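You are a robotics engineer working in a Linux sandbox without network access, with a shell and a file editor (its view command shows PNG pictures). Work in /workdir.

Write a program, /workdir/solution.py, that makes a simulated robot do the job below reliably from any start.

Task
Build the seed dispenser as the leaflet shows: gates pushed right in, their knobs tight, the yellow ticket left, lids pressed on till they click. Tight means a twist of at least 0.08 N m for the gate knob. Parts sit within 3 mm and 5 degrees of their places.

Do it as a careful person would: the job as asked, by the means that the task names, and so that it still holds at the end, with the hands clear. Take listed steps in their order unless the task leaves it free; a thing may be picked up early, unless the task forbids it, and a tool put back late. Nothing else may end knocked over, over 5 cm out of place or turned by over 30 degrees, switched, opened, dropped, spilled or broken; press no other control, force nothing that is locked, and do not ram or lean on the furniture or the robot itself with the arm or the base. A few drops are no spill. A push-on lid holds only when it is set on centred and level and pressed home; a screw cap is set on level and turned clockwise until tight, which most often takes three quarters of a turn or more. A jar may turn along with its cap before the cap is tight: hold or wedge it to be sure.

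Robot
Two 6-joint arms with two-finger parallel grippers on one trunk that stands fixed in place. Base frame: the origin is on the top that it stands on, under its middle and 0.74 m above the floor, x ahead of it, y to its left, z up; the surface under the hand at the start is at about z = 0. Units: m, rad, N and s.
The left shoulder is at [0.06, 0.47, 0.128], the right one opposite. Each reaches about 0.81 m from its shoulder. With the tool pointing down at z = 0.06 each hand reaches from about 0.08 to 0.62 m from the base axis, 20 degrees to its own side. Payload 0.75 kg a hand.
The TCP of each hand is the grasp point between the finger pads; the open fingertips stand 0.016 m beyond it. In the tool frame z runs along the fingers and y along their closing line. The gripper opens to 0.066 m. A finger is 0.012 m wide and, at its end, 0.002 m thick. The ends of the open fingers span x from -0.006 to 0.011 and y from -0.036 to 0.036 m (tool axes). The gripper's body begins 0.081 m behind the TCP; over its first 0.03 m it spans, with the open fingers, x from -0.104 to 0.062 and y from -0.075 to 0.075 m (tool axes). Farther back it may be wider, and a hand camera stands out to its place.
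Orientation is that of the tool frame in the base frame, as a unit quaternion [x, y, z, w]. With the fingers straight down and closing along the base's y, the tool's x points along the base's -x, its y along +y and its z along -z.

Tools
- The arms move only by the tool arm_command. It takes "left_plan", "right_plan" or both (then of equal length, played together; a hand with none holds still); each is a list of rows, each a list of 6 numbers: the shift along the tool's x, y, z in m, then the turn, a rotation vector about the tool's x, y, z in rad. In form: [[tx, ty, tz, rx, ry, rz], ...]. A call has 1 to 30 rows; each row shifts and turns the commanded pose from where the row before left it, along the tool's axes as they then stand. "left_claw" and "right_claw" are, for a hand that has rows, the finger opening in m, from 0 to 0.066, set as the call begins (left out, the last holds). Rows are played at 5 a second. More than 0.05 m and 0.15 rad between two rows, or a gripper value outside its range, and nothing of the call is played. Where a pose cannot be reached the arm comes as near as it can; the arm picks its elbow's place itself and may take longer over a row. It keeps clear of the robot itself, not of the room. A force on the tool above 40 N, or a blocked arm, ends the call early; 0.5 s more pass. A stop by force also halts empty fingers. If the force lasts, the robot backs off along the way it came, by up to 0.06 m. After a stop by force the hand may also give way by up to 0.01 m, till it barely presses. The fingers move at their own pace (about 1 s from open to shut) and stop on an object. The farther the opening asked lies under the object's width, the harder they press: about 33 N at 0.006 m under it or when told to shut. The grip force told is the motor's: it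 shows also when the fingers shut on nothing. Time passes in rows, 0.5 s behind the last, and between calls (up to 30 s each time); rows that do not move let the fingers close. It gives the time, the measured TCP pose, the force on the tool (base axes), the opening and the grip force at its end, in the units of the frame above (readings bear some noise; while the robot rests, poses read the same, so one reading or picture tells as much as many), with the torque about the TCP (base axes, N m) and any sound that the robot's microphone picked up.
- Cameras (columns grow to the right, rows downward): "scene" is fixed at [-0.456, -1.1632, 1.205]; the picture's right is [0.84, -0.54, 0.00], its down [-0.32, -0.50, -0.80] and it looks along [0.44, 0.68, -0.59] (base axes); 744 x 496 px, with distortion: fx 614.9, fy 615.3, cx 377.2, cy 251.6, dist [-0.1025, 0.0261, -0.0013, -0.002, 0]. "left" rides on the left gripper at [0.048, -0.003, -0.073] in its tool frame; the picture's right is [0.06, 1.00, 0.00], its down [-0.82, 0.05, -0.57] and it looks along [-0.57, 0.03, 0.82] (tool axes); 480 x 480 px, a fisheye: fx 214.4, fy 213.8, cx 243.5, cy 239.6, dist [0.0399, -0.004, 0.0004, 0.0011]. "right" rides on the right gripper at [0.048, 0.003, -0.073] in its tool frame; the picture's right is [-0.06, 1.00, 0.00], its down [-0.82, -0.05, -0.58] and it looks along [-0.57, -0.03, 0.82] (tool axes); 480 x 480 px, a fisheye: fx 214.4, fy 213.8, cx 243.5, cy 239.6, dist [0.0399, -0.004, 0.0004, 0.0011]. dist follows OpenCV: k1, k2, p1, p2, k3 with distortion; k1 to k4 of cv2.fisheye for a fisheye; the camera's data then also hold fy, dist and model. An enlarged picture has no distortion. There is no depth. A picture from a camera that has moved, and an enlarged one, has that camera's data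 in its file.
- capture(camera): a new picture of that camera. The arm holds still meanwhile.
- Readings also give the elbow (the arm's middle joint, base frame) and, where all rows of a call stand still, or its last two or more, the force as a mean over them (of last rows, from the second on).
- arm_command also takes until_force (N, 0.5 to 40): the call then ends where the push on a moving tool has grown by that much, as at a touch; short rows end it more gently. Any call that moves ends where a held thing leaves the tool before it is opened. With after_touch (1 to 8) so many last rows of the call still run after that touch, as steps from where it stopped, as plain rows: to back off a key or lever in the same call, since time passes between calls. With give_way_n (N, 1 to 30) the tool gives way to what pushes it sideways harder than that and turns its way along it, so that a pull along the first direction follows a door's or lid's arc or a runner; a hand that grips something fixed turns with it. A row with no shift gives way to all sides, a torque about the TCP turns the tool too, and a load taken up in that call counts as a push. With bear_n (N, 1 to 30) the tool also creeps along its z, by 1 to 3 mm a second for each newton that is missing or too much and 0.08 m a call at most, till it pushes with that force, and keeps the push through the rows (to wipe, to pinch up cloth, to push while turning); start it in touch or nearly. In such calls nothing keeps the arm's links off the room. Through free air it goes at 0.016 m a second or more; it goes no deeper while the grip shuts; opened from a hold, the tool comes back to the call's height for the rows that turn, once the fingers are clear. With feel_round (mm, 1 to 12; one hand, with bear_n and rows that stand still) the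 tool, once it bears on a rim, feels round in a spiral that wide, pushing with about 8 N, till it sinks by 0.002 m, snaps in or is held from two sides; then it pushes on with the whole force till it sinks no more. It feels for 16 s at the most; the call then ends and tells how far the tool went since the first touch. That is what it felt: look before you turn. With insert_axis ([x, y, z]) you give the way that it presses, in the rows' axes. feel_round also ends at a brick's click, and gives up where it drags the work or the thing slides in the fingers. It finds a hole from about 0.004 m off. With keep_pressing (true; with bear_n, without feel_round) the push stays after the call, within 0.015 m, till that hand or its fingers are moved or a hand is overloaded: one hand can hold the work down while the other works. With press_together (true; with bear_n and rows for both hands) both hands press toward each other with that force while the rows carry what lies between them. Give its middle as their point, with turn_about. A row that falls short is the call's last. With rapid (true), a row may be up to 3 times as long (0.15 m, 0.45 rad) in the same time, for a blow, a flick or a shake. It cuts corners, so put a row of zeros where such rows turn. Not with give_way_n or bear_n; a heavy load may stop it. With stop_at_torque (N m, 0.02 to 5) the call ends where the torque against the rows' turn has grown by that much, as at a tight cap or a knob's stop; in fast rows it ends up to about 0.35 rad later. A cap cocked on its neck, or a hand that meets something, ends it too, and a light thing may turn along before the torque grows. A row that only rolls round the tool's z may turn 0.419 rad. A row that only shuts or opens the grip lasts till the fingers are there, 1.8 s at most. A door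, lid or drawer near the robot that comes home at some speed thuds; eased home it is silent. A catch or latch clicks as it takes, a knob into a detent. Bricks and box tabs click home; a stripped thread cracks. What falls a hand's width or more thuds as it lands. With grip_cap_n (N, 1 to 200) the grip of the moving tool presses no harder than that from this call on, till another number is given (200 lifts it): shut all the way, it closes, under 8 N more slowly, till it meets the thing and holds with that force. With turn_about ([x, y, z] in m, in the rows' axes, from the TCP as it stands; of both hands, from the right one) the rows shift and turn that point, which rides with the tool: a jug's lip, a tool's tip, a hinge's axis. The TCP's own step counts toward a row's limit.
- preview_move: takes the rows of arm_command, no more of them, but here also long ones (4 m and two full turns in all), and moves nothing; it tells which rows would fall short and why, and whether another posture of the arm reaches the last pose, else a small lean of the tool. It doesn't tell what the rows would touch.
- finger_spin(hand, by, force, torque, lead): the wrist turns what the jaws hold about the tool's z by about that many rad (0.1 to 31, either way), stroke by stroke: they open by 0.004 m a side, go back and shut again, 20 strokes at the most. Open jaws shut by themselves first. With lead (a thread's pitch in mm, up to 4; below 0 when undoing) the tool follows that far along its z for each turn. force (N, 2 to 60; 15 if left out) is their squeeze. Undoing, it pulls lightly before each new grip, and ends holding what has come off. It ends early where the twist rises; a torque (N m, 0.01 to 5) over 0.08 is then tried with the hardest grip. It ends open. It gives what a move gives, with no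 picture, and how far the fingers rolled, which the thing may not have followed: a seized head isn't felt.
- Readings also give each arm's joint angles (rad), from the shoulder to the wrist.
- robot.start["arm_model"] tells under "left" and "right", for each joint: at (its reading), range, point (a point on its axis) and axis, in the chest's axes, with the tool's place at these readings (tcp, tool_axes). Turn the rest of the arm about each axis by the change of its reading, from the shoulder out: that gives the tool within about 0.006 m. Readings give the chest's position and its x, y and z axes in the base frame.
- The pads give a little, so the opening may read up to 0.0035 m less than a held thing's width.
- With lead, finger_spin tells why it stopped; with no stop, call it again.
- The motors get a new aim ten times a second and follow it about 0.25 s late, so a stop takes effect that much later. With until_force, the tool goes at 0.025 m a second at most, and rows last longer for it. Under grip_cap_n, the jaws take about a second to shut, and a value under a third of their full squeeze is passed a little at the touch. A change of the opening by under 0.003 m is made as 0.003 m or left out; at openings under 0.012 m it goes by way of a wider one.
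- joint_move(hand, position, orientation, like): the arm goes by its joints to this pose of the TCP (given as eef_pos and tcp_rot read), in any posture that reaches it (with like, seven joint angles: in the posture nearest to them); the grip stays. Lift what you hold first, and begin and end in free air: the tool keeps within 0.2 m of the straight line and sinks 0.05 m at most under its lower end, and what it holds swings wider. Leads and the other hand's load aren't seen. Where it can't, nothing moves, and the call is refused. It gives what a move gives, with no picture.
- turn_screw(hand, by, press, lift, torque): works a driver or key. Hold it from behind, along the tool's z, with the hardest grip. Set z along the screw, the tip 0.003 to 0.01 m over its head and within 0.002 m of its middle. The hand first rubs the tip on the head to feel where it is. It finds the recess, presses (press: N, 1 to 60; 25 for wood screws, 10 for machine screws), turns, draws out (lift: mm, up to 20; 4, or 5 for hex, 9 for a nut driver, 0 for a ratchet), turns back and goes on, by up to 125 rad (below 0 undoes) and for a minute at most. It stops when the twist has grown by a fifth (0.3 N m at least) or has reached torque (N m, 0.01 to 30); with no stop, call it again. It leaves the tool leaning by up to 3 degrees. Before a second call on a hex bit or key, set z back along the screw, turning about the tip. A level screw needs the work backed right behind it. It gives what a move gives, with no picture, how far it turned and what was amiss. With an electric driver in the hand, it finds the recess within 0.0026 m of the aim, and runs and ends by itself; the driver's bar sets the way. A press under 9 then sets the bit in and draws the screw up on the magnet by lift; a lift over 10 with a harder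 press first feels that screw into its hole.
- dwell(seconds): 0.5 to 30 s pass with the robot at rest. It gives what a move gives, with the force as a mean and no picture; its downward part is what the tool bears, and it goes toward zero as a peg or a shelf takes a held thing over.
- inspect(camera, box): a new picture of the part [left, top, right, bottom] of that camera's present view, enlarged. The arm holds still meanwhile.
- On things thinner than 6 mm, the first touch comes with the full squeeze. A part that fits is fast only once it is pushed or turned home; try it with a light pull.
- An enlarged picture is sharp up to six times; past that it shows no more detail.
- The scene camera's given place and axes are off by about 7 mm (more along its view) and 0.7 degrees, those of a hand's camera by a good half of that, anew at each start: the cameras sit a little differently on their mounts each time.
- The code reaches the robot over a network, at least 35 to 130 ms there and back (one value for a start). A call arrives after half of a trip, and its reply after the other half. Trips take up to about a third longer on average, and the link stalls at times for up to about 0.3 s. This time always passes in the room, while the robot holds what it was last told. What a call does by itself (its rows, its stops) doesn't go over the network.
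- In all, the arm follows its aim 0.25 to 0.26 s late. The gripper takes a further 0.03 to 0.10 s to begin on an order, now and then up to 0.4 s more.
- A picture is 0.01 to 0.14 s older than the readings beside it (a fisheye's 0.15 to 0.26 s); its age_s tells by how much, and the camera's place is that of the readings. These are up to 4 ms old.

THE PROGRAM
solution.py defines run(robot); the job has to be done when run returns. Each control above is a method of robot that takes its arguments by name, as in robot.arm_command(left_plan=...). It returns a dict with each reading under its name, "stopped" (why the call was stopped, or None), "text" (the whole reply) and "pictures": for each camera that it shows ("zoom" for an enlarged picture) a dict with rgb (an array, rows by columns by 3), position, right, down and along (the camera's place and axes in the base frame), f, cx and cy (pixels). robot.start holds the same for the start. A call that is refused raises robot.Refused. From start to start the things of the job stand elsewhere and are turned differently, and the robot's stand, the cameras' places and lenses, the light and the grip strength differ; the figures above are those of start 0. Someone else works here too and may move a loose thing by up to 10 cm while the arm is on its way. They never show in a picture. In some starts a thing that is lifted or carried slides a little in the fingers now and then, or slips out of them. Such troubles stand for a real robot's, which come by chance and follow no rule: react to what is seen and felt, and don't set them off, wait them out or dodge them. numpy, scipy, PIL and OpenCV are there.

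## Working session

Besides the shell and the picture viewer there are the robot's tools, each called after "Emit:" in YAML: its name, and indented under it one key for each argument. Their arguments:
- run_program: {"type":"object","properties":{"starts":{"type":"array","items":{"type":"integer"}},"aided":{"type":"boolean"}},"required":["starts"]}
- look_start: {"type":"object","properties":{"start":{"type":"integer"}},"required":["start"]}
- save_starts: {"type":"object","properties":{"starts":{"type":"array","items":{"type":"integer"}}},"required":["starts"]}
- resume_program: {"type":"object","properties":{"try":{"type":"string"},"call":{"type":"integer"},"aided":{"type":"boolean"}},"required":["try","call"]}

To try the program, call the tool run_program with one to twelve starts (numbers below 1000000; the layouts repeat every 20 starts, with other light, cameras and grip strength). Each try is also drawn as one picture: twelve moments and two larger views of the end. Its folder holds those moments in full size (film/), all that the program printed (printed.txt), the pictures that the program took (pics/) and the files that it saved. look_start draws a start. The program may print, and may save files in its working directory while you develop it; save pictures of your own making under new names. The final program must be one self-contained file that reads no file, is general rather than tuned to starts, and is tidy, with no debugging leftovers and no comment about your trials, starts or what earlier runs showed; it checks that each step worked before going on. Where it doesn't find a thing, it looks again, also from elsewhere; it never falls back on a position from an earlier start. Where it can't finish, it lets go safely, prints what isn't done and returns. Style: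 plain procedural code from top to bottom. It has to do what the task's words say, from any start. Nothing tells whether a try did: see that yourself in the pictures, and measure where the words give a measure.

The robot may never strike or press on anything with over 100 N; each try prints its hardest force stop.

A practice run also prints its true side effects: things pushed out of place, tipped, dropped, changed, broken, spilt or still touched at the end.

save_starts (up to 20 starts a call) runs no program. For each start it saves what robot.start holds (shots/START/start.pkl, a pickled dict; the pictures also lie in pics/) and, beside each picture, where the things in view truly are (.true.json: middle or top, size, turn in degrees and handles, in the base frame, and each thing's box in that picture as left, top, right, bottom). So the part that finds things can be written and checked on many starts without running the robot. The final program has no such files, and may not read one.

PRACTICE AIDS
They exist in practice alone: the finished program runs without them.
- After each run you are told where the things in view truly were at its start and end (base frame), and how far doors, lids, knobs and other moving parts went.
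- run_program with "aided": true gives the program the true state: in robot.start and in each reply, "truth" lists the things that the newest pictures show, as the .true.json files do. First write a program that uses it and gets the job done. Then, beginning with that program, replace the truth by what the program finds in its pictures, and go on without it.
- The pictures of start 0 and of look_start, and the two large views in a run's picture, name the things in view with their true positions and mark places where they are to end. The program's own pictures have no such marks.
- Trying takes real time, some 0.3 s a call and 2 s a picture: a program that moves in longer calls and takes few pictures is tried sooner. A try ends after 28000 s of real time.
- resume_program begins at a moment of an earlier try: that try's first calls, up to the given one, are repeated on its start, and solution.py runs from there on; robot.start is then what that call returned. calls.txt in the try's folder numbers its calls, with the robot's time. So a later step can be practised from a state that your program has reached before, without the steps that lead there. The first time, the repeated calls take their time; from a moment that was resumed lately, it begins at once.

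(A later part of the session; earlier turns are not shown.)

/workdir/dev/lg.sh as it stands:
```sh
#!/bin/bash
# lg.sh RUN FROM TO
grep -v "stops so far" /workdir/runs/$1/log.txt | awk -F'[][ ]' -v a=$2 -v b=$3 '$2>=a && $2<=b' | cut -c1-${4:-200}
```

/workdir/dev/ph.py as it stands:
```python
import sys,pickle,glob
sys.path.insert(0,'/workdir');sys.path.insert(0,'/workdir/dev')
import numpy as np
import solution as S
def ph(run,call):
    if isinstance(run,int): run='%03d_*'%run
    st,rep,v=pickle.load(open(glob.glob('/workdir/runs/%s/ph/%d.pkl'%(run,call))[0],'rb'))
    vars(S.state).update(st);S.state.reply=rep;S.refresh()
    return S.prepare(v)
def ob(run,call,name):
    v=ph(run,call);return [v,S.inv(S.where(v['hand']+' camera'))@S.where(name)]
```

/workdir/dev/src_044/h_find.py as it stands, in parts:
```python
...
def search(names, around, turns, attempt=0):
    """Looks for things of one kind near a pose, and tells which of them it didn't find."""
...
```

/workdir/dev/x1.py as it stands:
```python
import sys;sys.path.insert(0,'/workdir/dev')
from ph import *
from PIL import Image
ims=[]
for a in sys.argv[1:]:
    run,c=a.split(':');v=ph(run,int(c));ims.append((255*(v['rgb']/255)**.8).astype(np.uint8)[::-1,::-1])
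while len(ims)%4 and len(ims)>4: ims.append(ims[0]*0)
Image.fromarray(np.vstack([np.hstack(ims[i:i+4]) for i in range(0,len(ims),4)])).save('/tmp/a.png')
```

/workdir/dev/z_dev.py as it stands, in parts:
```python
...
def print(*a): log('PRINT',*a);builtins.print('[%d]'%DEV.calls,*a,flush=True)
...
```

View /tmp/a.png

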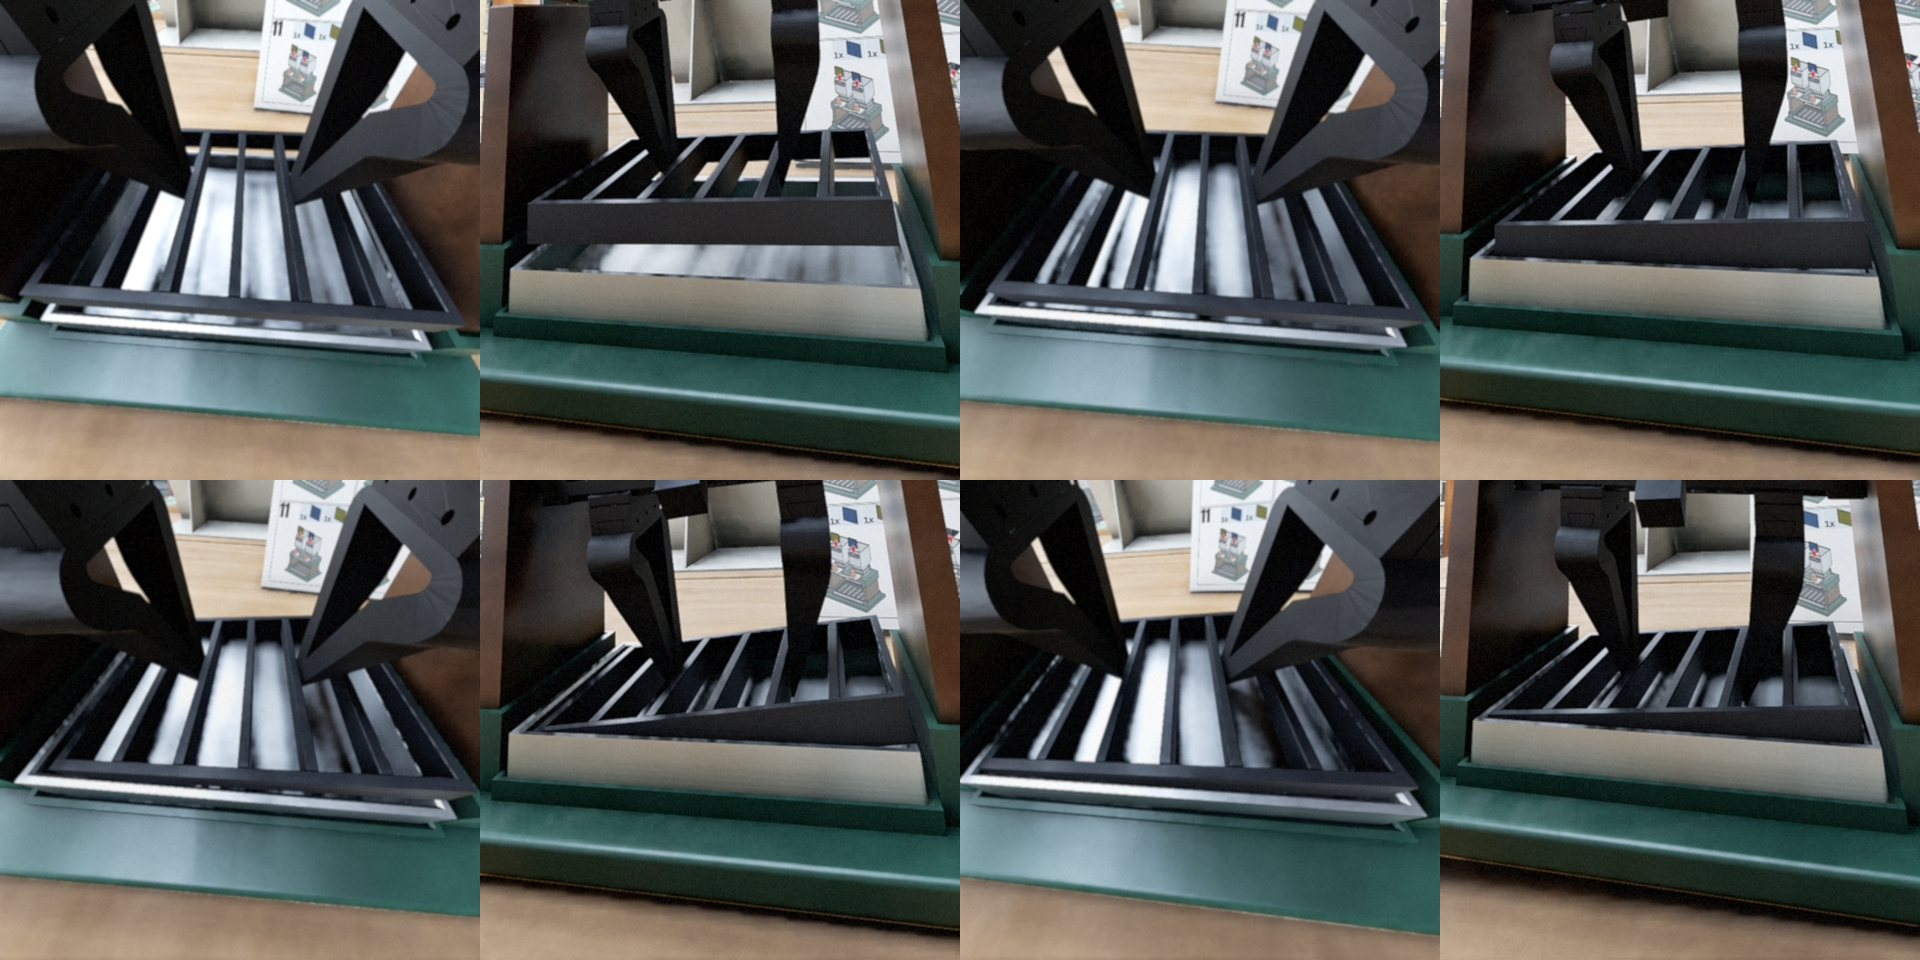

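```bash
cd /workdir; cat > dev/enter_stats.py <<'EOF'
import glob,re,sys,collections
import numpy as np
rows=collections.defaultdict(list)
for log in sorted(glob.glob('/workdir/runs/0*_start*/log.txt')):
    run=log.split('/')[3]
    if int(run[:3])<int(sys.argv[1]): continue
    L=open(log).read().split('\n');cur=None
    for l in L:
        if 'CHECKPOINT holding' in l: cur=dict(run=run,enter=None,looks=0,tries=0,F=0)
        if cur is None: continue
        m=re.search(r'\[(\d+) .*ENTER (\w+).* (True|False) go (\S+) aside \[(.*?)\] turn \[(.*?)\]',l)
        if m:
            if m[3]=='True': cur.update(enter=(int(m[1]),m[2],float(m[4]),np.fromstring(m[5],sep=' '),np.fromstring(m[6],sep=' ')),looks=0,F=0)
            else: cur['enter']=None;cur['tries']+=1
        if 'LOOK' in l: cur['looks']+=1
        m=re.search(r'mv go.* F \[(.*?)\]',l)
        if m: f=np.fromstring(m[1],sep=',');cur['F']=max(cur['F'],np.hypot(*f[:2]))
        if 'CHECKPOINT done' in l or 'PRINT Trouble' in l:
            if cur['enter']: rows[cur['enter'][1]].append((cur,l.split('] ',1)[1][:50]))
            cur=None
for k,r in rows.items():
    a=np.array([np.abs(c['enter'][3]).max() for c,_ in r]);n=np.array([c['looks'] for c,_ in r])
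    print(k,len(r),'aside pct',np.percentile(a,[50,90,99,100]).round(1),'looks',np.bincount(n),'retries',sum(c['tries']>0 for c,_ in r),'Fxy',np.percentile([c['F'] for c,_ in r],[50,90,100]).round())
    for c,l in r:
        if np.abs(c['enter'][3]).max()>2.2 or c['looks']>3: print('     ',c['run'],c['enter'][0],'go',c['enter'][2],c['enter'][3],c['enter'][4],'looks',c['looks'],'F %.0f'%c['F'],l[:40])
EOF
python dev/enter_stats.py 36
```

```text
panel 123 aside pct [0.6 1.1 1.5 1.9] looks [  0   0 123] retries 45 Fxy [ 6. 10. 12.]
pan 60 aside pct [0.8 1.1 1.5 1.6] looks [ 0  0 60] retries 9 Fxy [ 5.  8. 12.]
grid 54 aside pct [0.8 1.5 2.9 3.2] looks [ 0  1 52  0  0  0  0  1] retries 16 Fxy [ 5.  9. 27.]
      045_start13 317 go 11.6 [ 2.6 -0.3  0. ] [-0.2 -2.3  0.1] looks 2 F 10 CHECKPOINT done grid 0 call 330 real 755
      045_start18 265 go 12.5 [-0.9 -3.2  0. ] [-0.4  0.6  0.2] looks 7 F 27 PRINT Trouble: the dispenser is not wher
bracket 51 aside pct [0.4 1.3 2.1 2.3] looks [ 0  0 50  0  0  0  1] retries 10 Fxy [ 8.  9. 15.]
      037_start7 324 go 22.0 [-2.3 -1.5  0. ] [-0.6  0.3 -0.2] looks 2 F 10 CHECKPOINT done bracket 0 call 338 real 
      040_start89 295 go 22.4 [-1.1 -0.1  0. ] [ 0.1  3.3 -0.3] looks 6 F 15 CHECKPOINT done bracket 0 call 342 real 
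spout 99 aside pct [0.4 0.8 1.  1. ] looks [ 0  0 99] retries 4 Fxy [ 8. 10. 11.]
gate 102 aside pct [0.8 1.6 2.5 2.6] looks [ 0  0 92  1  1  0  1  0  0  2  2  0  0  0  3] retries 9 Fxy [ 8. 15. 21.]
      036_start78 485 go 42.8 [ 0.   0.4 -0.6] [ 0.4 -1.7  0.4] looks 6 F 20 PRINT Trouble: the gate jams.
      036_start78 550 go 43.6 [ 0.  -0.3 -0.1] [-0.  -1.2  0.1] looks 4 F 12 CHECKPOINT done gate 1 call 577 real 131
      037_start1 531 go 45.6 [ 0.  -0.2 -1.8] [ 0.6 -2.5  0. ] looks 14 F 16 PRINT Trouble: the gate jams.
      037_start1 651 go 45.5 [ 0.   0.8 -2.2] [ 0.3 -2.5 -0.4] looks 10 F 16 PRINT Trouble: the gate jams.
      037_start1 802 go 45.6 [ 0.  -0.5 -0.5] [ 0.7 -4.3  0.2] looks 9 F 20 PRINT Trouble: the left arm can't reach 
      037_start1 932 go 43.4 [ 0.   0.4 -0.4] [-0.3 -0.9 -0.3] looks 14 F 20 PRINT Trouble: the gate jams.
      037_start1 1055 go 45.5 [ 0.  -2.1  2. ] [-0.6 -2.5  0.2] looks 14 F 21 PRINT Trouble: the gate jams.
      037_start3 526 go 44.0 [0.  2.5 0.3] [ 0.5 -1.  -0.4] looks 2 F 8 CHECKPOINT done gate -1 call 542 real 13
      037_start9 628 go 46.0 [ 0.  -1.6 -0.2] [ 0.3  0.6 -0. ] looks 10 F 16 PRINT Trouble: the gate jams.
      037_start9 1188 go 47.4 [ 0.  -1.6 -0.3] [0.4 0.5 0.1] looks 9 F 18 PRINT Trouble: the gate jams.
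      040_start83 450 go 43.1 [ 0.   2.6 -0.8] [ 0.5 -2.1 -1. ] looks 2 F 10 CHECKPOINT done gate -1 call 466 real 10
knob 76 aside pct [0.3 0.6 0.9 0.9] looks [ 0 62 12  2] retries 5 Fxy [0. 0. 0.]
hopper 80 aside pct [0.4 0.6 0.8 0.9] looks [ 0  0 80] retries 8 Fxy [ 8. 10. 11.]
pane 58 aside pct [0.7 1.2 1.7 1.9] looks [ 0  0 58] retries 6 Fxy [8. 9. 9.]
ticket 69 aside pct [0.5 0.9 1.6 1.7] looks [ 0  0 69] retries 4 Fxy [6. 8. 9.]
lid 67 aside pct [0.5 1.  1.8 2.2] looks [ 0 67] retries 12 Fxy [ 7.  9. 10.]
```

```bash
cd /workdir; F='support\|mv go\|accept\|NO MATCH\|CHECKPOINT\|capture'; echo ==11; dev/lg.sh 045_start11 305 335 200 | grep -v "$F"; echo ==13; dev/lg.sh 045_start13 596 650 200 | grep -v "$F"; echo ==14; dev/lg.sh 045_start14 360 450 200 | grep -v "$F"
```

```text
==11
[306 407s]   opening 52.6 grip 32.5
[308 409s]   in hand [-0.8 -0.1 -0.9 -0.2 -1.1 -0.2]
[310 413s] DROPPED bracket from [233. 353. 133.  -1.  -2.  -3.] opening 0.0627
[313 417s] PRINT Trouble: forced drop of bracket.
[313 417s] RECOVER {'left': (['bracket'], 0.0), 'right': ([], 0.0661)} set()
[320 426s] FIND AGAIN bracket [230. 354.   0.   0.   0.  -2.]
[322 429s] STRAY #217 bracket [230. 354.  -2.] 0.12 ['0.22/0.12 [278. 379.  28.] [ 2. -4. -2.]', '0.23/0.06 [205. 385.  42.] [-2.  6. -3.]', '0.23/0.06 [209. 399.  23.] [ 0.  0. -0.]']
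[324 437s] STRAY #224 bracket [230. 354.  -2.] 0.12 ['0.28/0.20 [269. 353.  22.] [ 2.  1. -1.]', '0.25/0.20 [269. 383.  24.] [ 1.  1. -2.]', '0.25/0.19 [264. 389.  32.] [ 4.  4. -0.]']
[326 443s] STRAY #231 bracket [269. 353.  -2.] 0.04 ['0.47/0.42 [237. 375.  85.] [45. 40. 55.]', '0.43/0.36 [254. 376.  58.] [-1. 57. -3.]', '0.47/0.35 [235. 372.  87.] [ -46.  -38. -123.]']
[329 455s] STRAY #233 bracket [269. 353.  -2.] 0.04 ['0.47/0.38 [255. 375.  61.] [-5. 56. -8.]', '0.48/0.38 [235. 338.  90.] [ -54.  -18. -106.]', '0.47/0.32 [276. 394.  55.] [ -6.  54. -10.]']
[329 455s] EXAMINE True
[329 455s] FOUND bracket [236. 376.  47.  -5.  56.  -8.]
[330 455s] TRUTH bracket [256. 375.  60.] tilt 55 yaw -98 [{'centre': [0.253, 0.376, 0.049], 'yaw': -92.0, 'tilt': 90}]
[330 455s] STEP bracket 0
[330 455s]   PLAN bracket 1.9 left grip [ 0.  0. 25.] yaw 0 tilt 30 True cpu 78
[330 455s] GRASP left bracket grip [ 0.  0. 25.] yaw 0 tilt 30 [236. 376.  47.  -5.  56.  -8.]
[332 466s] PRINT Trouble: the bracket is not where it was.
[332 466s] RECOVER {'left': ([], 0.0658), 'right': ([], 0.0661)} {'bracket'}
==13
[596 826s]   in hand [-0.   0.1 -1.8  0.8 -0.5 -0.2]
[598 827s]    > arm_command heard: thud
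[598 829s] DROPPED gate 2 from [323. 179. 132.  -0.   0.   1.] opening 0.0248
[601 832s] PRINT Trouble: forced drop of gate 2.
[601 832s] RECOVER {'left': (['gate 2'], 0.0), 'right': ([], 0.066)} set()
[608 840s] FIND AGAIN gate 2 [324. 180.   0.   0.   0.   1.]
[610 843s] STRAY #387 gate 2 [324. 180.   1.] 0.12 ['0.31/0.12 [307. 152.  12.] [-2. -3. 11.]', '0.29/0.12 [309. 153.  14.] [-3.  4.  9.]', '0.26/0.08 [310. 155.  29.] [ 5.  1. 10.]']
[612 849s] STRAY #394 gate 2 [324. 180.   1.] 0.12 ['0.25/0.08 [307. 153.  13.] [-2.  0. 10.]', '0.19/0.02 [309. 162.  30.] [3. 1. 9.]', '0.10/0.02 [370. 166.  34.] [-1.  3. 97.]']
[614 854s] STRAY #401 gate 2 [194. 180.   1.] 0.12 ['0.32/0.14 [307. 153.  14.] [-2. -1. 11.]', '0.28/0.04 [302. 157.  32.] [ 3. -3. 11.]', '0.15/-0.05 [305. 161.  14.] [-0. -1. 27.]']
[616 860s] STRAY #408 gate 2 [324.  50.   1.] 0.12 ['0.42/0.32 [308. 152.  13.] [-1.  1. 11.]', '0.13/0.05 [374. 137.  33.] [  3.  -3. -82.]', '0.15/0.04 [336. 157.  12.] [ 2. -1. 10.]']
[618 865s] STRAY #410 gate 2 [308. 152.   1.] 0.04 ['0.37/0.31 [307. 154.  12.] [-1.  1.  9.]', '0.32/0.21 [308. 160.  25.] [ 3. -1. 10.]', '0.33/0.18 [307. 157.  13.] [-19.   3.   9.]']
[620 874s] STRAY #412 gate 2 [308. 152.   1.] 0.04 ['0.40/0.34 [308. 151.  12.] [-1. -0. 11.]', '0.34/0.25 [304. 155.  21.] [ 2. -2. 12.]', '0.27/0.21 [343. 179.  38.] [-39.  11. -75.]']
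[620 874s] EXAMINE False
[622 882s] STRAY #419 gate 2 [324. 310.   1.] 0.12 ['0.09/0.03 [396. 190.  36.] [-1. -2. 12.]', '0.12/0.01 [366. 199.  35.] [ -0.  -3. -84.]', '0.12/0.00 [367. 192.  34.] [-1.  2. 96.]']
[624 888s] STRAY #426 gate 2 [454. 180.   1.] 0.12 ['0.22/0.06 [332. 156.  15.] [-0.  2. 10.]', '0.19/0.05 [334. 157.  24.] [ 3. -3. 10.]', '0.16/0.02 [344. 158.  15.] [-1.  2.  9.]']
[626 894s] STRAY #433 gate 2 [194.  50.   1.] 0.12 ['0.43/0.29 [309. 152.  13.] [-0.  0. 10.]', '0.36/0.21 [307. 151.  18.] [ 0.  1. 10.]', '0.19/0.00 [289. 149.  14.] [-1.  0. 10.]']
[628 900s] STRAY #440 gate 2 [194. 310.   1.] 0.12 ['0.62/0.41 [121. 409.  16.] [ 6. -0. 45.]', '0.54/0.27 [123. 407.  34.] [ 6. -2. 44.]', '0.16/-0.06 [147. 380.  13.] [-0.  2. 45.]']
[632 933s] PRINT Trouble: the left arm has no free way.
[632 933s] RECOVER {'left': ([], 0.066), 'right': ([], 0.066)} {'gate 2'}
[637 939s] FIND AGAIN gate 2 [120. 410.   2.   6.  -0.  45.]
[639 942s] STRAY #447 gate 2 [121. 409.  45.] 0.12 ['0.33/0.02 [ 44. 386.  13.] [ 0. -2. -0.]', '0.13/-0.05 [  6. 411.  12.] [-2.  0. 16.]', '0.19/-0.07 [147. 455.  14.] [ 1. -2. 89.]']
[641 952s] STRAY #454 gate 2 [121. 409.  45.] 0.12 ['0.47/0.23 [223. 534.  15.] [  5.   7. 118.]', '0.44/0.20 [227. 531.  14.] [  4.  -6. 135.]', '0.45/0.17 [207. 527.  32.] [  7.   9. 118.]']
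[643 961s] STRAY #455 gate 2 [223. 534.  45.] 0.04 ['0.24/0.01 [186. 492.  45.] [ -1. -44. -89.]', '0.21/-0.02 [186. 492.  44.] [ 1. 44. 91.]', '0.20/-0.02 [186. 493.  29.] [ -3. -17. -90.]']
[643 961s] EXAMINE False
[645 968s] STRAY #462 gate 2 [121. 279.  45.] 0.12 ['0.69/0.26 [ 59. 387.  15.] [ 4.  1. -0.]', '0.68/0.19 [ 66. 384.  40.] [ 4.  1. -0.]', '0.45/0.17 [114. 402.  35.] [ 2. -2. 44.]']
[647 973s] STRAY #463 gate 2 [ 59. 387.  45.] 0.04 ['0.72/0.33 [ 65. 387.  18.] [  4.   5. 180.]', '0.75/0.30 [ 62. 387.  21.] [-4.  7. -1.]', '0.68/0.23 [ 71. 388.  29.] [  4. -17. 179.]']
[650 998s] PRINT Trouble: the left arm has no free way.
[650 998s] RECOVER {'left': ([], 0.066), 'right': ([], 0.066)} {'gate 2'}
==14
[361 484s]   in hand [-0.1  0.1 -1.7  0.6 -0.   0.1]
[363 487s]    > arm_command heard: thud
[363 488s] DROPPED spout 2 from [306.  10. 163.  -2.  -0.  -4.] opening 0.0577
[366 492s] PRINT Trouble: forced drop of spout 2.
[366 492s] RECOVER {'left': (['spout 2'], 0.0), 'right': ([], 0.066)} set()
[372 498s] FIND AGAIN spout 2 [300.  12.   0.   0.   0.  -4.]
[375 507s] STRAY #248 spout 2 [295.  12.  -4.] 0.12 ['0.59/0.62 [351. -25.  44.] [11. 68. 36.]', '0.58/0.61 [354. -25.  31.] [ 3. 73. 29.]', '0.52/0.54 [355. -20.  31.] [-68.  -0. -65.]']
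[377 516s] STRAY #252 spout 2 [351. -25.  -4.] 0.04 ['0.75/0.78 [354. -26.  31.] [ 1. 73. 26.]', '0.68/0.71 [353. -21.  27.] [-73.   0. -65.]', '0.67/0.70 [357. -29.  26.] [ 73.  -3. 116.]']
[379 529s] STRAY #255 spout 2 [351. -25.  -4.] 0.04 ['0.45/0.45 [353. -26.  31.] [ 0. 73. 25.]', '0.37/0.36 [357. -30.  26.] [ 73.  -0. 115.]', '0.33/0.31 [349. -27.  35.] [-1. 72. 24.]']
[379 529s] EXAMINE True
[379 529s] FOUND spout 2 [327. -38.  17.   0.  73.  25.]
[380 529s] TRUTH spout 2 [353. -26.  31.] tilt 73 yaw -65 [{'centre': [0.357, -0.025, 0.031], 'yaw': -65.0, 'tilt': 74}]
[380 529s] STEP spout -1
[380 529s]   PLAN spout 2 inf cpu 105
[380 529s] MAKE ROOM spout 2
[380 529s]   PLAN spout 2 12.0 right grip [ 0.  0. 17.] yaw 0 tilt 100 False cpu 106
[380 529s]   PLAN spout 1 0.1 right grip [ 0.  0. 59.] yaw 0 tilt 0 True cpu 108
[380 529s] GRASP right spout 1 grip [ 0.  0. 59.] yaw 0 tilt 0 [ 307. -108.   -0.    0.   -0.   -5.]
[390 556s]   opening 47.8 grip 33.3
[392 558s]   in hand [-0.8  0.  -1.  -0.2  0.  -0.2]
[392 558s]   PLAN spout 1 0.7 right held False cpu 110
[392 558s] PUT right spout 1 [ 120. -155.    0.    0.    0.   90.]
[394 563s] DROPPED spout 1 from [ 232. -123.   57.    0.   -0.   26.] opening 0.0577
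[397 567s] PRINT Trouble: forced drop of spout 1.
[397 567s] RECOVER {'left': ([], 0.066), 'right': (['spout 1'], 0.0)} set()
[405 576s] FIND AGAIN spout 1 [ 231. -124.    0.    0.    0.   26.]
[407 578s] STRAY #266 spout 1 [ 227. -126.   26.] 0.12 ['0.56/0.56 [ 252. -121.   32.] [ 2. -7. 13.]', '0.55/0.51 [ 261. -119.   33.] [  -1.    7. -167.]', '0.54/0.51 [ 256. -115.   33.] [  7.   1. -7
[409 586s] STRAY #271 spout 1 [ 252. -121.   26.] 0.04 ['0.61/0.63 [ 250. -121.   32.] [ 0. -0. 13.]', '0.57/0.55 [ 254. -115.   32.] [  1.   1. -77.]', '0.57/0.55 [ 260. -119.   32.] [  -1.    1. -16
[411 599s] STRAY #275 spout 1 [ 252. -121.   26.] 0.04 ['0.71/0.75 [ 250. -122.   32.] [ 0.  0. 13.]', '0.64/0.66 [ 260. -120.   32.] [  -0.   -0. -167.]', '0.57/0.57 [ 256. -126.   32.] [  0.  -0. 10
[411 599s] EXAMINE True
[411 599s] FOUND spout 1 [ 255. -121.    0.    0.    0.   13.]
[412 599s] TRUTH spout 1 [ 250. -122.   32.] tilt 0 yaw -77 [{'centre': [0.255, -0.121, 0.032], 'yaw': -77.0, 'tilt': 0}]
[412 599s] STEP spout -1
[412 599s]   PLAN spout 2 13.0 right grip [ 0.  0. 17.] yaw 0 tilt 100 False cpu 137
[412 599s] GRASP right spout 2 grip [ 0.  0. 17.] yaw 0 tilt 100 [327. -38.  17.   0.  73.  25.]
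[422 624s]   opening 35.0 grip 32.9
[424 626s]   in hand [ 0.7  0.  -1.2  0.6  0.2  0.6]
[424 626s]   PLAN spout 2 10.6 right held False cpu 139
[424 626s] PUT right spout 2 [120. 111.  17.   0.  74.  90.]
[426 632s]   in hand [-0.5 -0.1 -0.6  0.8  2.2  0.8]
[434 640s]   PLAN spout 2 4.5 left grip [ 0.  0. 61.] yaw 0 tilt 30 True cpu 141
[435 647s] GRASP left spout 2 grip [ 0.  0. 61.] yaw 0 tilt 30 [119. 111.  18.  -0.  73.  90.]
[438 652s]    > arm_command left hand out of reach, approached as far as the arm can: row 2 (row 2: the arm would meet the robot's body; short by 0.006 m and 0.0 rad)
[438 653s] PRINT Trouble: the left arm was stopped: out of reach.
[438 653s] RECOVER {'left': ([], 0.066), 'right': ([], 0.0541)} set()
[439 653s] PRINT Trouble: it found no way there; nothing moved.
[439 653s] RECOVER {'left': ([], 0.066), 'right': ([], 0.0541)} set()
[445 661s] STEP spout -1
[445 661s]   PLAN spout 2 4.5 left grip [ 0.  0. 61.] yaw 0 tilt 30 True cpu 142
[445 661s] GRASP left spout 2 grip [ 0.  0. 61.] yaw 0 tilt 30 [119. 112.  18.   0.  74.  90.]
[448 664s]    > arm_command left hand out of reach, approached as far as the arm can: row 2 (row 2: the arm would meet the robot's body; short by 0.006 m and 0.0 rad)
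[448 666s] PRINT Trouble: the left arm was stopped: out of reach.
[448 666s] RECOVER {'left': ([], 0.066), 'right': ([], 0.0541)} set()
[449 666s] PRINT Trouble: it found no way there; nothing moved.
[449 666s] RECOVER {'left': ([], 0.066), 'right': ([], 0.0541)} set()
```

```bash
cd /workdir; F='support\|mv go\|accept\|NO MATCH\|CHECKPOINT\|capture\|STRAY'; echo ==15; dev/lg.sh 045_start15 688 709 200 | grep -v "$F"; dev/lg.sh 045_start15 340 360 200 | grep -v "$F" | tail -8;  echo ==17; dev/lg.sh 045_start17 612 720 200 | grep -v "$F\|ENTER\|LOOK"; echo ==23; dev/lg.sh 045_start23 535 685 200 | grep -v "$F\|ENTER\|LOOK"; for s in 15 17 23; do ls runs/045_start$s/ph | sort -n | tail -2; done
```

```text
==15
[689 1057s]   in hand [ 0.   0.  -0.3 -0.6 -0.5  0.2]
[689 1057s]   PLAN hopper 2 5.9 right held False cpu 189
[689 1057s] PUT right hopper 2 [284.  62.   0.   0.   0.  30.]
[691 1060s]    > arm_command heard: thud
[691 1062s] DROPPED hopper 2 from [515. -55. 173.  11. -12.   0.] opening 0.0659
[694 1066s] PRINT Trouble: forced drop of hopper 2.
[694 1066s] RECOVER {'left': ([], 0.0297), 'right': (['hopper 2'], 0.0)} set()
[701 1074s] FIND AGAIN hopper 2 [501. -60.   0.   0.   0.   0.]
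[707 1102s] EXAMINE True
[707 1102s] FOUND hopper 2 [461. -52.  29.  90.  -0.  90.]
[708 1102s] TRUTH hopper 2 [518. -57.  29.] tilt 89 yaw 0 [{'centre': [0.513, -0.057, 0.029], 'yaw': 88.0, 'tilt': 90}]
[708 1102s] STEP hopper -1
[708 1102s]   PLAN hopper 2 inf cpu 224
[708 1102s] MAKE ROOM hopper 2
[708 1102s]   PLAN hopper 2 inf cpu 225
[708 1102s]   PLAN hopper 2 inf cpu 226
[708 1102s]   PLAN hopper 2 inf cpu 227
[708 1102s]   PLAN hopper 2 inf cpu 228
[708 1102s] PRINT Trouble: no hand can take the hopper.
[708 1102s] RECOVER {'left': ([], 0.0297), 'right': ([], 0.0659)} {'hopper 2'}
[344 460s]   PLAN spout 2 3.1 left grip [ 0.  0. 61.] yaw 0 tilt 30 True cpu 63
[345 469s] GRASP left spout 2 grip [ 0.  0. 61.] yaw 0 tilt 30 [369. -61.  -0.   0.  -0.  -0.]
[355 482s]   opening 47.8 grip 32.9
[357 484s]   in hand [-0.3  0.1 -1.2  0.5 -0.  -0.1]
[359 486s]    > arm_command heard: thud
[359 488s] DROPPED spout 2 from [351. -14. 183.  -3.  -1.   2.] opening 0.0578
[359 488s] PRINT Trouble: the left arm can't reach where it has to.
[359 488s] RECOVER {'left': (['spout 2'], 0.0578), 'right': ([], 0.0659)} set()
==17
[612 904s]   in hand [ 0.7  0.  -0.9  0.3 -0.2  1.9]
[612 904s]   PLAN hopper 1 4.5 right held False cpu 146
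[612 904s] PUT right hopper 1 [325. -20.   0.   0.   0.   0.]
[614 908s]    > arm_command heard: thud
[614 910s] DROPPED hopper 1 from [ 417. -146.  172.    3.   -3.    6.] opening 0.066
[617 914s] PRINT Trouble: forced drop of hopper 1.
[617 914s] RECOVER {'left': ([], 0.0298), 'right': (['hopper 1'], 0.0)} set()
[624 922s] FIND AGAIN hopper 1 [ 411. -148.    0.    0.    0.    5.]
[640 1001s] EXAMINE True
[640 1001s] FOUND hopper 1 [ 468. -129.   45.  -90.   69.  -46.]
[641 1001s] TRUTH hopper 1 [508. -88.  49.] tilt 89 yaw -135 [{'centre': [0.507, -0.082, 0.05], 'yaw': -45.0, 'tilt': 90}]
[641 1001s] STEP hopper -1
[641 1001s]   PLAN hopper 1 13.1 right grip [0. 0. 7.] yaw 0 tilt 100 False cpu 215
[641 1001s] GRASP right hopper 1 grip [0. 0. 7.] yaw 0 tilt 100 [ 468. -129.   45.  -90.   69.  -46.]
[651 1031s]   opening 39.3 grip 32.1
[653 1033s]   in hand [ 0.1 -0.  -1.2 -0.  -0.1  0.8]
[653 1033s]   PLAN hopper 1 9.7 right held False cpu 217
[653 1033s] PUT right hopper 1 [151.  90.  38.   0.  90.  60.]
[655 1042s]   in hand [ 0.1 -0.  -1.2 -0.  -0.   0.8]
[663 1052s]   PLAN hopper 1 4.1 left grip [  0.   0. 105.] yaw 0 tilt 40 True cpu 219
[664 1058s] GRASP left hopper 1 grip [  0.   0. 105.] yaw 0 tilt 40 [152.  94.  38. -35.  90.  25.]
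[674 1071s]   opening 57.1 grip 33.0
[676 1073s]   in hand [ 0.   0.  -1.1  0.  -0.3 -0.3]
[699 1108s]   SITS hopper 1 True (0.0015,) proud 1.3 go 0.7 aside [ 1.6 -1.2  0. ] turn [-0.1 -0.8 -0.4]
[704 1114s]   SITS hopper 1 True () proud 0.4 go 0.3 aside [ 0.2 -0.2  0. ] turn [ 0.1 -0.  -0.1]
[704 1114s] STEP hopper 1
[704 1114s]   PLAN hopper 2 5.5 right grip [  0.   0. 105.] yaw 0 tilt 30 False cpu 234
[705 1123s] GRASP right hopper 2 grip [  0.   0. 105.] yaw 0 tilt 30 [472. -20.   0.   0.  -0.   7.]
[707 1126s] PRINT Trouble: the hopper is not where it was.
[707 1126s] RECOVER {'left': ([], 0.066), 'right': ([], 0.066)} {'hopper 2'}
[712 1132s] FIND AGAIN hopper 2 [472. -20.   0.   0.  -0.   7.]
[718 1160s] EXAMINE True
[718 1160s] FOUND hopper 2 [472. -18.   5. -17.  -0.   1.]
[719 1160s] TRUTH hopper 2 [467.  -1.  60.] tilt 17 yaw -88 [{'centre': [0.464, 0.006, 0.061], 'yaw': -88.0, 'tilt': 18}]
[719 1160s] STEP hopper 1
[719 1160s]   PLAN hopper 2 inf cpu 269
[719 1160s] MAKE ROOM hopper 2
[719 1160s]   PLAN hopper 2 inf cpu 271
[719 1160s]   PLAN hopper 2 inf cpu 272
[719 1160s]   PLAN hopper 2 inf cpu 273
[719 1160s]   PLAN hopper 2 inf cpu 274
[719 1160s] PRINT Trouble: no hand can take the hopper.
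[719 1160s] RECOVER {'left': ([], 0.066), 'right': ([], 0.066)} {'hopper 2'}
==23
[536 773s]    > arm_command heard: thud
[536 774s] DROPPED gate 1 from [318.  58. 122.  -0.  -0.   4.] opening 0.0248
[539 777s] PRINT Trouble: forced drop of gate 1.
[539 777s] RECOVER {'left': (['gate 1'], 0.0), 'right': ([], 0.0659)} set()
[546 785s] FIND AGAIN gate 1 [314.  58.   0.   0.   0.   5.]
[553 808s] EXAMINE False
[560 835s] EXAMINE True
[560 835s] FOUND gate 1 [304.  74.   0.  -0.   0.  16.]
[561 835s] TRUTH gate 1 [304.  74.  14.] tilt 0 yaw -73 [{'centre': [0.303, 0.078, 0.016], 'yaw': -75.0, 'tilt': 3}]
[561 835s] STEP gate -1
[561 835s]   PLAN gate 1 1.4 left grip [-36.   0.  12.] yaw 0 tilt 10 True cpu 175
[561 835s]   PLAN gate 2 0.5 left grip [-36.   0.  12.] yaw 0 tilt 10 True cpu 175
[561 835s] GRASP left gate 2 grip [-36.   0.  12.] yaw 0 tilt 10 [221.  80.  -0.   0.   0. -10.]
[573 852s]   opening 14.9 grip 32.8
[575 854s]   in hand [-0.5 -0.  -1.   0.7 -0.   0.3]
[606 889s]   SITS gate 2 True (0.0015,) proud 0.8 go 0.7 aside [0.  0.2 1.4] turn [0.5 0.7 0.1]
[611 894s]   SITS gate 2 True () proud 0.4 go 0.4 aside [ 0.  -0.   0.2] turn [-0.2  0.2  0.1]
[611 894s] STEP gate 1
[611 894s]   PLAN gate 1 0.8 left grip [-36.   0.  11.] yaw -180 tilt 0 True cpu 185
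[612 902s] GRASP left gate 1 grip [-36.   0.  11.] yaw -180 tilt 0 [304.  74.   0.  -0.   0.  16.]
[615 911s] PRINT Trouble: the gate is not where it was.
[615 911s] RECOVER {'left': ([], 0.0298), 'right': ([], 0.0659)} {'gate 1'}
[623 921s] FIND AGAIN gate 1 [304.  74.   0.  -0.   0.  16.]
[627 930s] EXAMINE False
[632 949s] EXAMINE False
[640 982s] EXAMINE False
[648 1016s] EXAMINE False
[653 1038s] EXAMINE False
[683 1133s] EXAMINE True
[683 1133s] FOUND gate 1 [612. 102.   5.   0.   6.  90.]
[684 1133s] TRUTH gate 1 [612. 103.  18.] tilt 5 yaw 0 [{'centre': [0.4, 0.063, 0.147], 'yaw': -85.0, 'tilt': 0}]
[684 1133s] STEP gate 1
[684 1133s]   PLAN gate 1 inf cpu 255
[684 1133s] MAKE ROOM gate 1
[684 1133s]   PLAN gate 1 inf cpu 255
[684 1133s]   PLAN gate 1 inf cpu 255
[684 1133s]   PLAN gate 1 inf cpu 255
[684 1133s]   PLAN gate 1 inf cpu 255
[684 1133s] PRINT Trouble: no hand can take the gate.
[684 1133s] RECOVER {'left': ([], 0.0658), 'right': ([], 0.0659)} {'gate 1'}
789.pkl
791.pkl
800.pkl
802.pkl
772.pkl
774.pkl
```

```bash
cd /workdir; dev/lg.sh 045_start23 623 684 210 | grep "STRAY\|EXAM" | head -24; python dev/x1.py 045_start23:625 045_start23:627 045_start23:630 045_start23:632 045_start13:610 045_start13:618 045_start13:620 045_start23:683
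```

```text
[625 926s] STRAY #433 gate 1 [304.  74.  16.] 0.12 ['0.58/0.62 [300.  38.  13.] [-1.  0. 69.]', '0.49/0.48 [299.  40.  26.] [ 7.  2. 68.]', '0.29/0.18 [205.  -1.  12.] [-2. -6. -9.]']
[627 930s] STRAY #435 gate 1 [300.  38.  16.] 0.04 ['0.31/0.20 [300.  39.  13.] [-1. -1. 69.]', '0.22/0.11 [301.  38.  21.] [10.  1. 69.]', '0.23/0.09 [300.  45.  27.] [-5. 19. 67.]']
[627 930s] EXAMINE False
[630 942s] STRAY #438 gate 1 [205.  -1.  16.] 0.04 ['0.35/0.34 [208. -20.  43.] [ -8. -46. 173.]', '0.36/0.28 [185.   1.  37.] [-13. -50. -91.]', '0.30/0.28 [211. -17.  28.] [ 21. -15. 169.]']
[632 949s] STRAY #442 gate 1 [205.  -1.  16.] 0.04 ['0.35/0.27 [165. -43.  43.] [  11.  -46. -117.]', '0.21/0.22 [199. -26.  32.] [ -14.  -10. -178.]', '0.26/0.21 [203. -19.  21.] [27.  9.  1.]']
[632 949s] EXAMINE False
[635 963s] STRAY #449 gate 1 [304.  74.  16.] 0.12 ['0.35/0.24 [205.  -1.  13.] [ -4.  -6. -10.]', '0.28/0.20 [202. -10.  16.] [  3.  -5. -31.]', '0.21/0.17 [179. -27.  13.] [ 2.  4. 89.]']
[638 974s] STRAY #451 gate 1 [205.  -1.  16.] 0.04 ['0.37/0.37 [178.  -7.  47.] [   3.  -45. -105.]', '0.36/0.33 [206. -17.  19.] [ 24.   2. 168.]', '0.33/0.31 [182.   7.  32.] [   1.  -22. -103.]']
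[640 982s] STRAY #452 gate 1 [205.  -1.  16.] 0.04 ['0.31/0.33 [203. -15.  46.] [ 27.  32. 102.]', '0.28/0.30 [200. -12.  42.] [ 23.  31. 103.]', '0.30/0.30 [201. -15.  41.] [-29. -35. -75.]']
[640 982s] EXAMINE False
[643 996s] STRAY #459 gate 1 [174.  74.  16.] 0.12 ['0.31/0.22 [176. -26.  16.] [-1. -5. 81.]', '0.29/0.21 [174. -25.  20.] [-1.  0. 77.]', '0.23/0.16 [203.  -5.  18.] [ -2.  -1. -17.]']
[646 1007s] STRAY #462 gate 1 [176. -26.  16.] 0.04 ['0.36/0.37 [182.  -3.  43.] [ -5. -47. -98.]', '0.32/0.36 [182.  -2.  44.] [ 3. 43. 82.]', '0.32/0.31 [204. -22.  42.] [-13. -43. 179.]']
[648 1016s] STRAY #466 gate 1 [176. -26.  16.] 0.04 ['0.36/0.25 [188. -55.  34.] [-21. -25. -59.]', '0.23/0.20 [156. -52.  43.] [  21.  -34. -142.]', '0.20/0.15 [211. -12.  14.] [ -6.   1. -11.]']
[648 1016s] EXAMINE False
[650 1027s] STRAY #473 gate 1 [304. -56.  16.] 0.12 ['0.52/0.54 [301.  40.  14.] [-0.  1. 69.]', '0.45/0.44 [298.  31.  26.] [ 1.  0. 67.]', '0.27/0.21 [180.  13.  17.] [-2. -7. 71.]']
[653 1038s] STRAY #475 gate 1 [301.  40.  16.] 0.04 ['0.26/0.14 [300.  40.  15.] [-1.  1. 69.]', '0.16/0.03 [299.  40.  27.] [ 10. -16.  71.]', '0.12/-0.02 [302.  43.  29.] [15. 10. 67.]']
[653 1038s] EXAMINE False
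[655 1043s] STRAY #482 gate 1 [304. 204.  16.] 0.12 ['0.12/0.01 [370. 105.  20.] [-3.  0. 96.]', '0.09/0.01 [361. 141.  39.] [-3.  1. 95.]', '0.11/0.00 [365. 151.  19.] [-3.  2. 93.]']
[657 1049s] STRAY #489 gate 1 [434.  74.  16.] 0.12 ['0.04/-0.03 [399.  91.  34.] [0. 2. 5.]', '0.07/-0.06 [394.  91.  12.] [ 1. -2. -4.]', '0.00/-0.06 [424.  95.  34.] [0. 0. 5.]']
[660 1060s] STRAY #496 gate 1 [174. -56.  16.] 0.12 ['0.48/0.48 [300.  40.  15.] [-4.  1. 69.]', '0.39/0.34 [294.  32.  29.] [ 2.  3. 68.]', '0.26/0.21 [202. -11.  16.] [ 1. -3.  5.]']
[663 1070s] STRAY #503 gate 1 [174. 204.  16.] 0.12 ['0.22/0.05 [298.  82.  39.] [ 2.  9. 55.]', '0.22/0.00 [299.  83.  37.] [ 2. -3. 72.]', '0.13/-0.02 [280.  81.  18.] [ -1.  -4. -20.]']
[666 1080s] STRAY #510 gate 1 [434. -56.  16.] 0.12 ['0.43/0.36 [307.  31.  39.] [-9. -4. 67.]', '0.19/0.09 [316.  30.  14.] [ 1.  2. 37.]', '0.17/0.08 [313.  65.  18.] [-0. -7. 57.]']
[669 1090s] STRAY #517 gate 1 [434. 204.  16.] 0.12 ['0.13/-0.01 [369. 153.  31.] [-2.  0. 95.]', '0.11/-0.03 [371. 129.  31.] [-2. -0. 95.]', '0.04/-0.04 [403. 119.  34.] [-0.  3. 10.]']
[671 1097s] STRAY #524 gate 1 [44. 74. 16.] 0.12 ['0.26/0.18 [172. -27.  19.] [-2.  4. 74.]', '0.22/0.10 [164. -11.  38.] [-2.  1. 76.]', '0.35/-0.00 [ 26. -30.  15.] [-1. -1. 88.]']
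```

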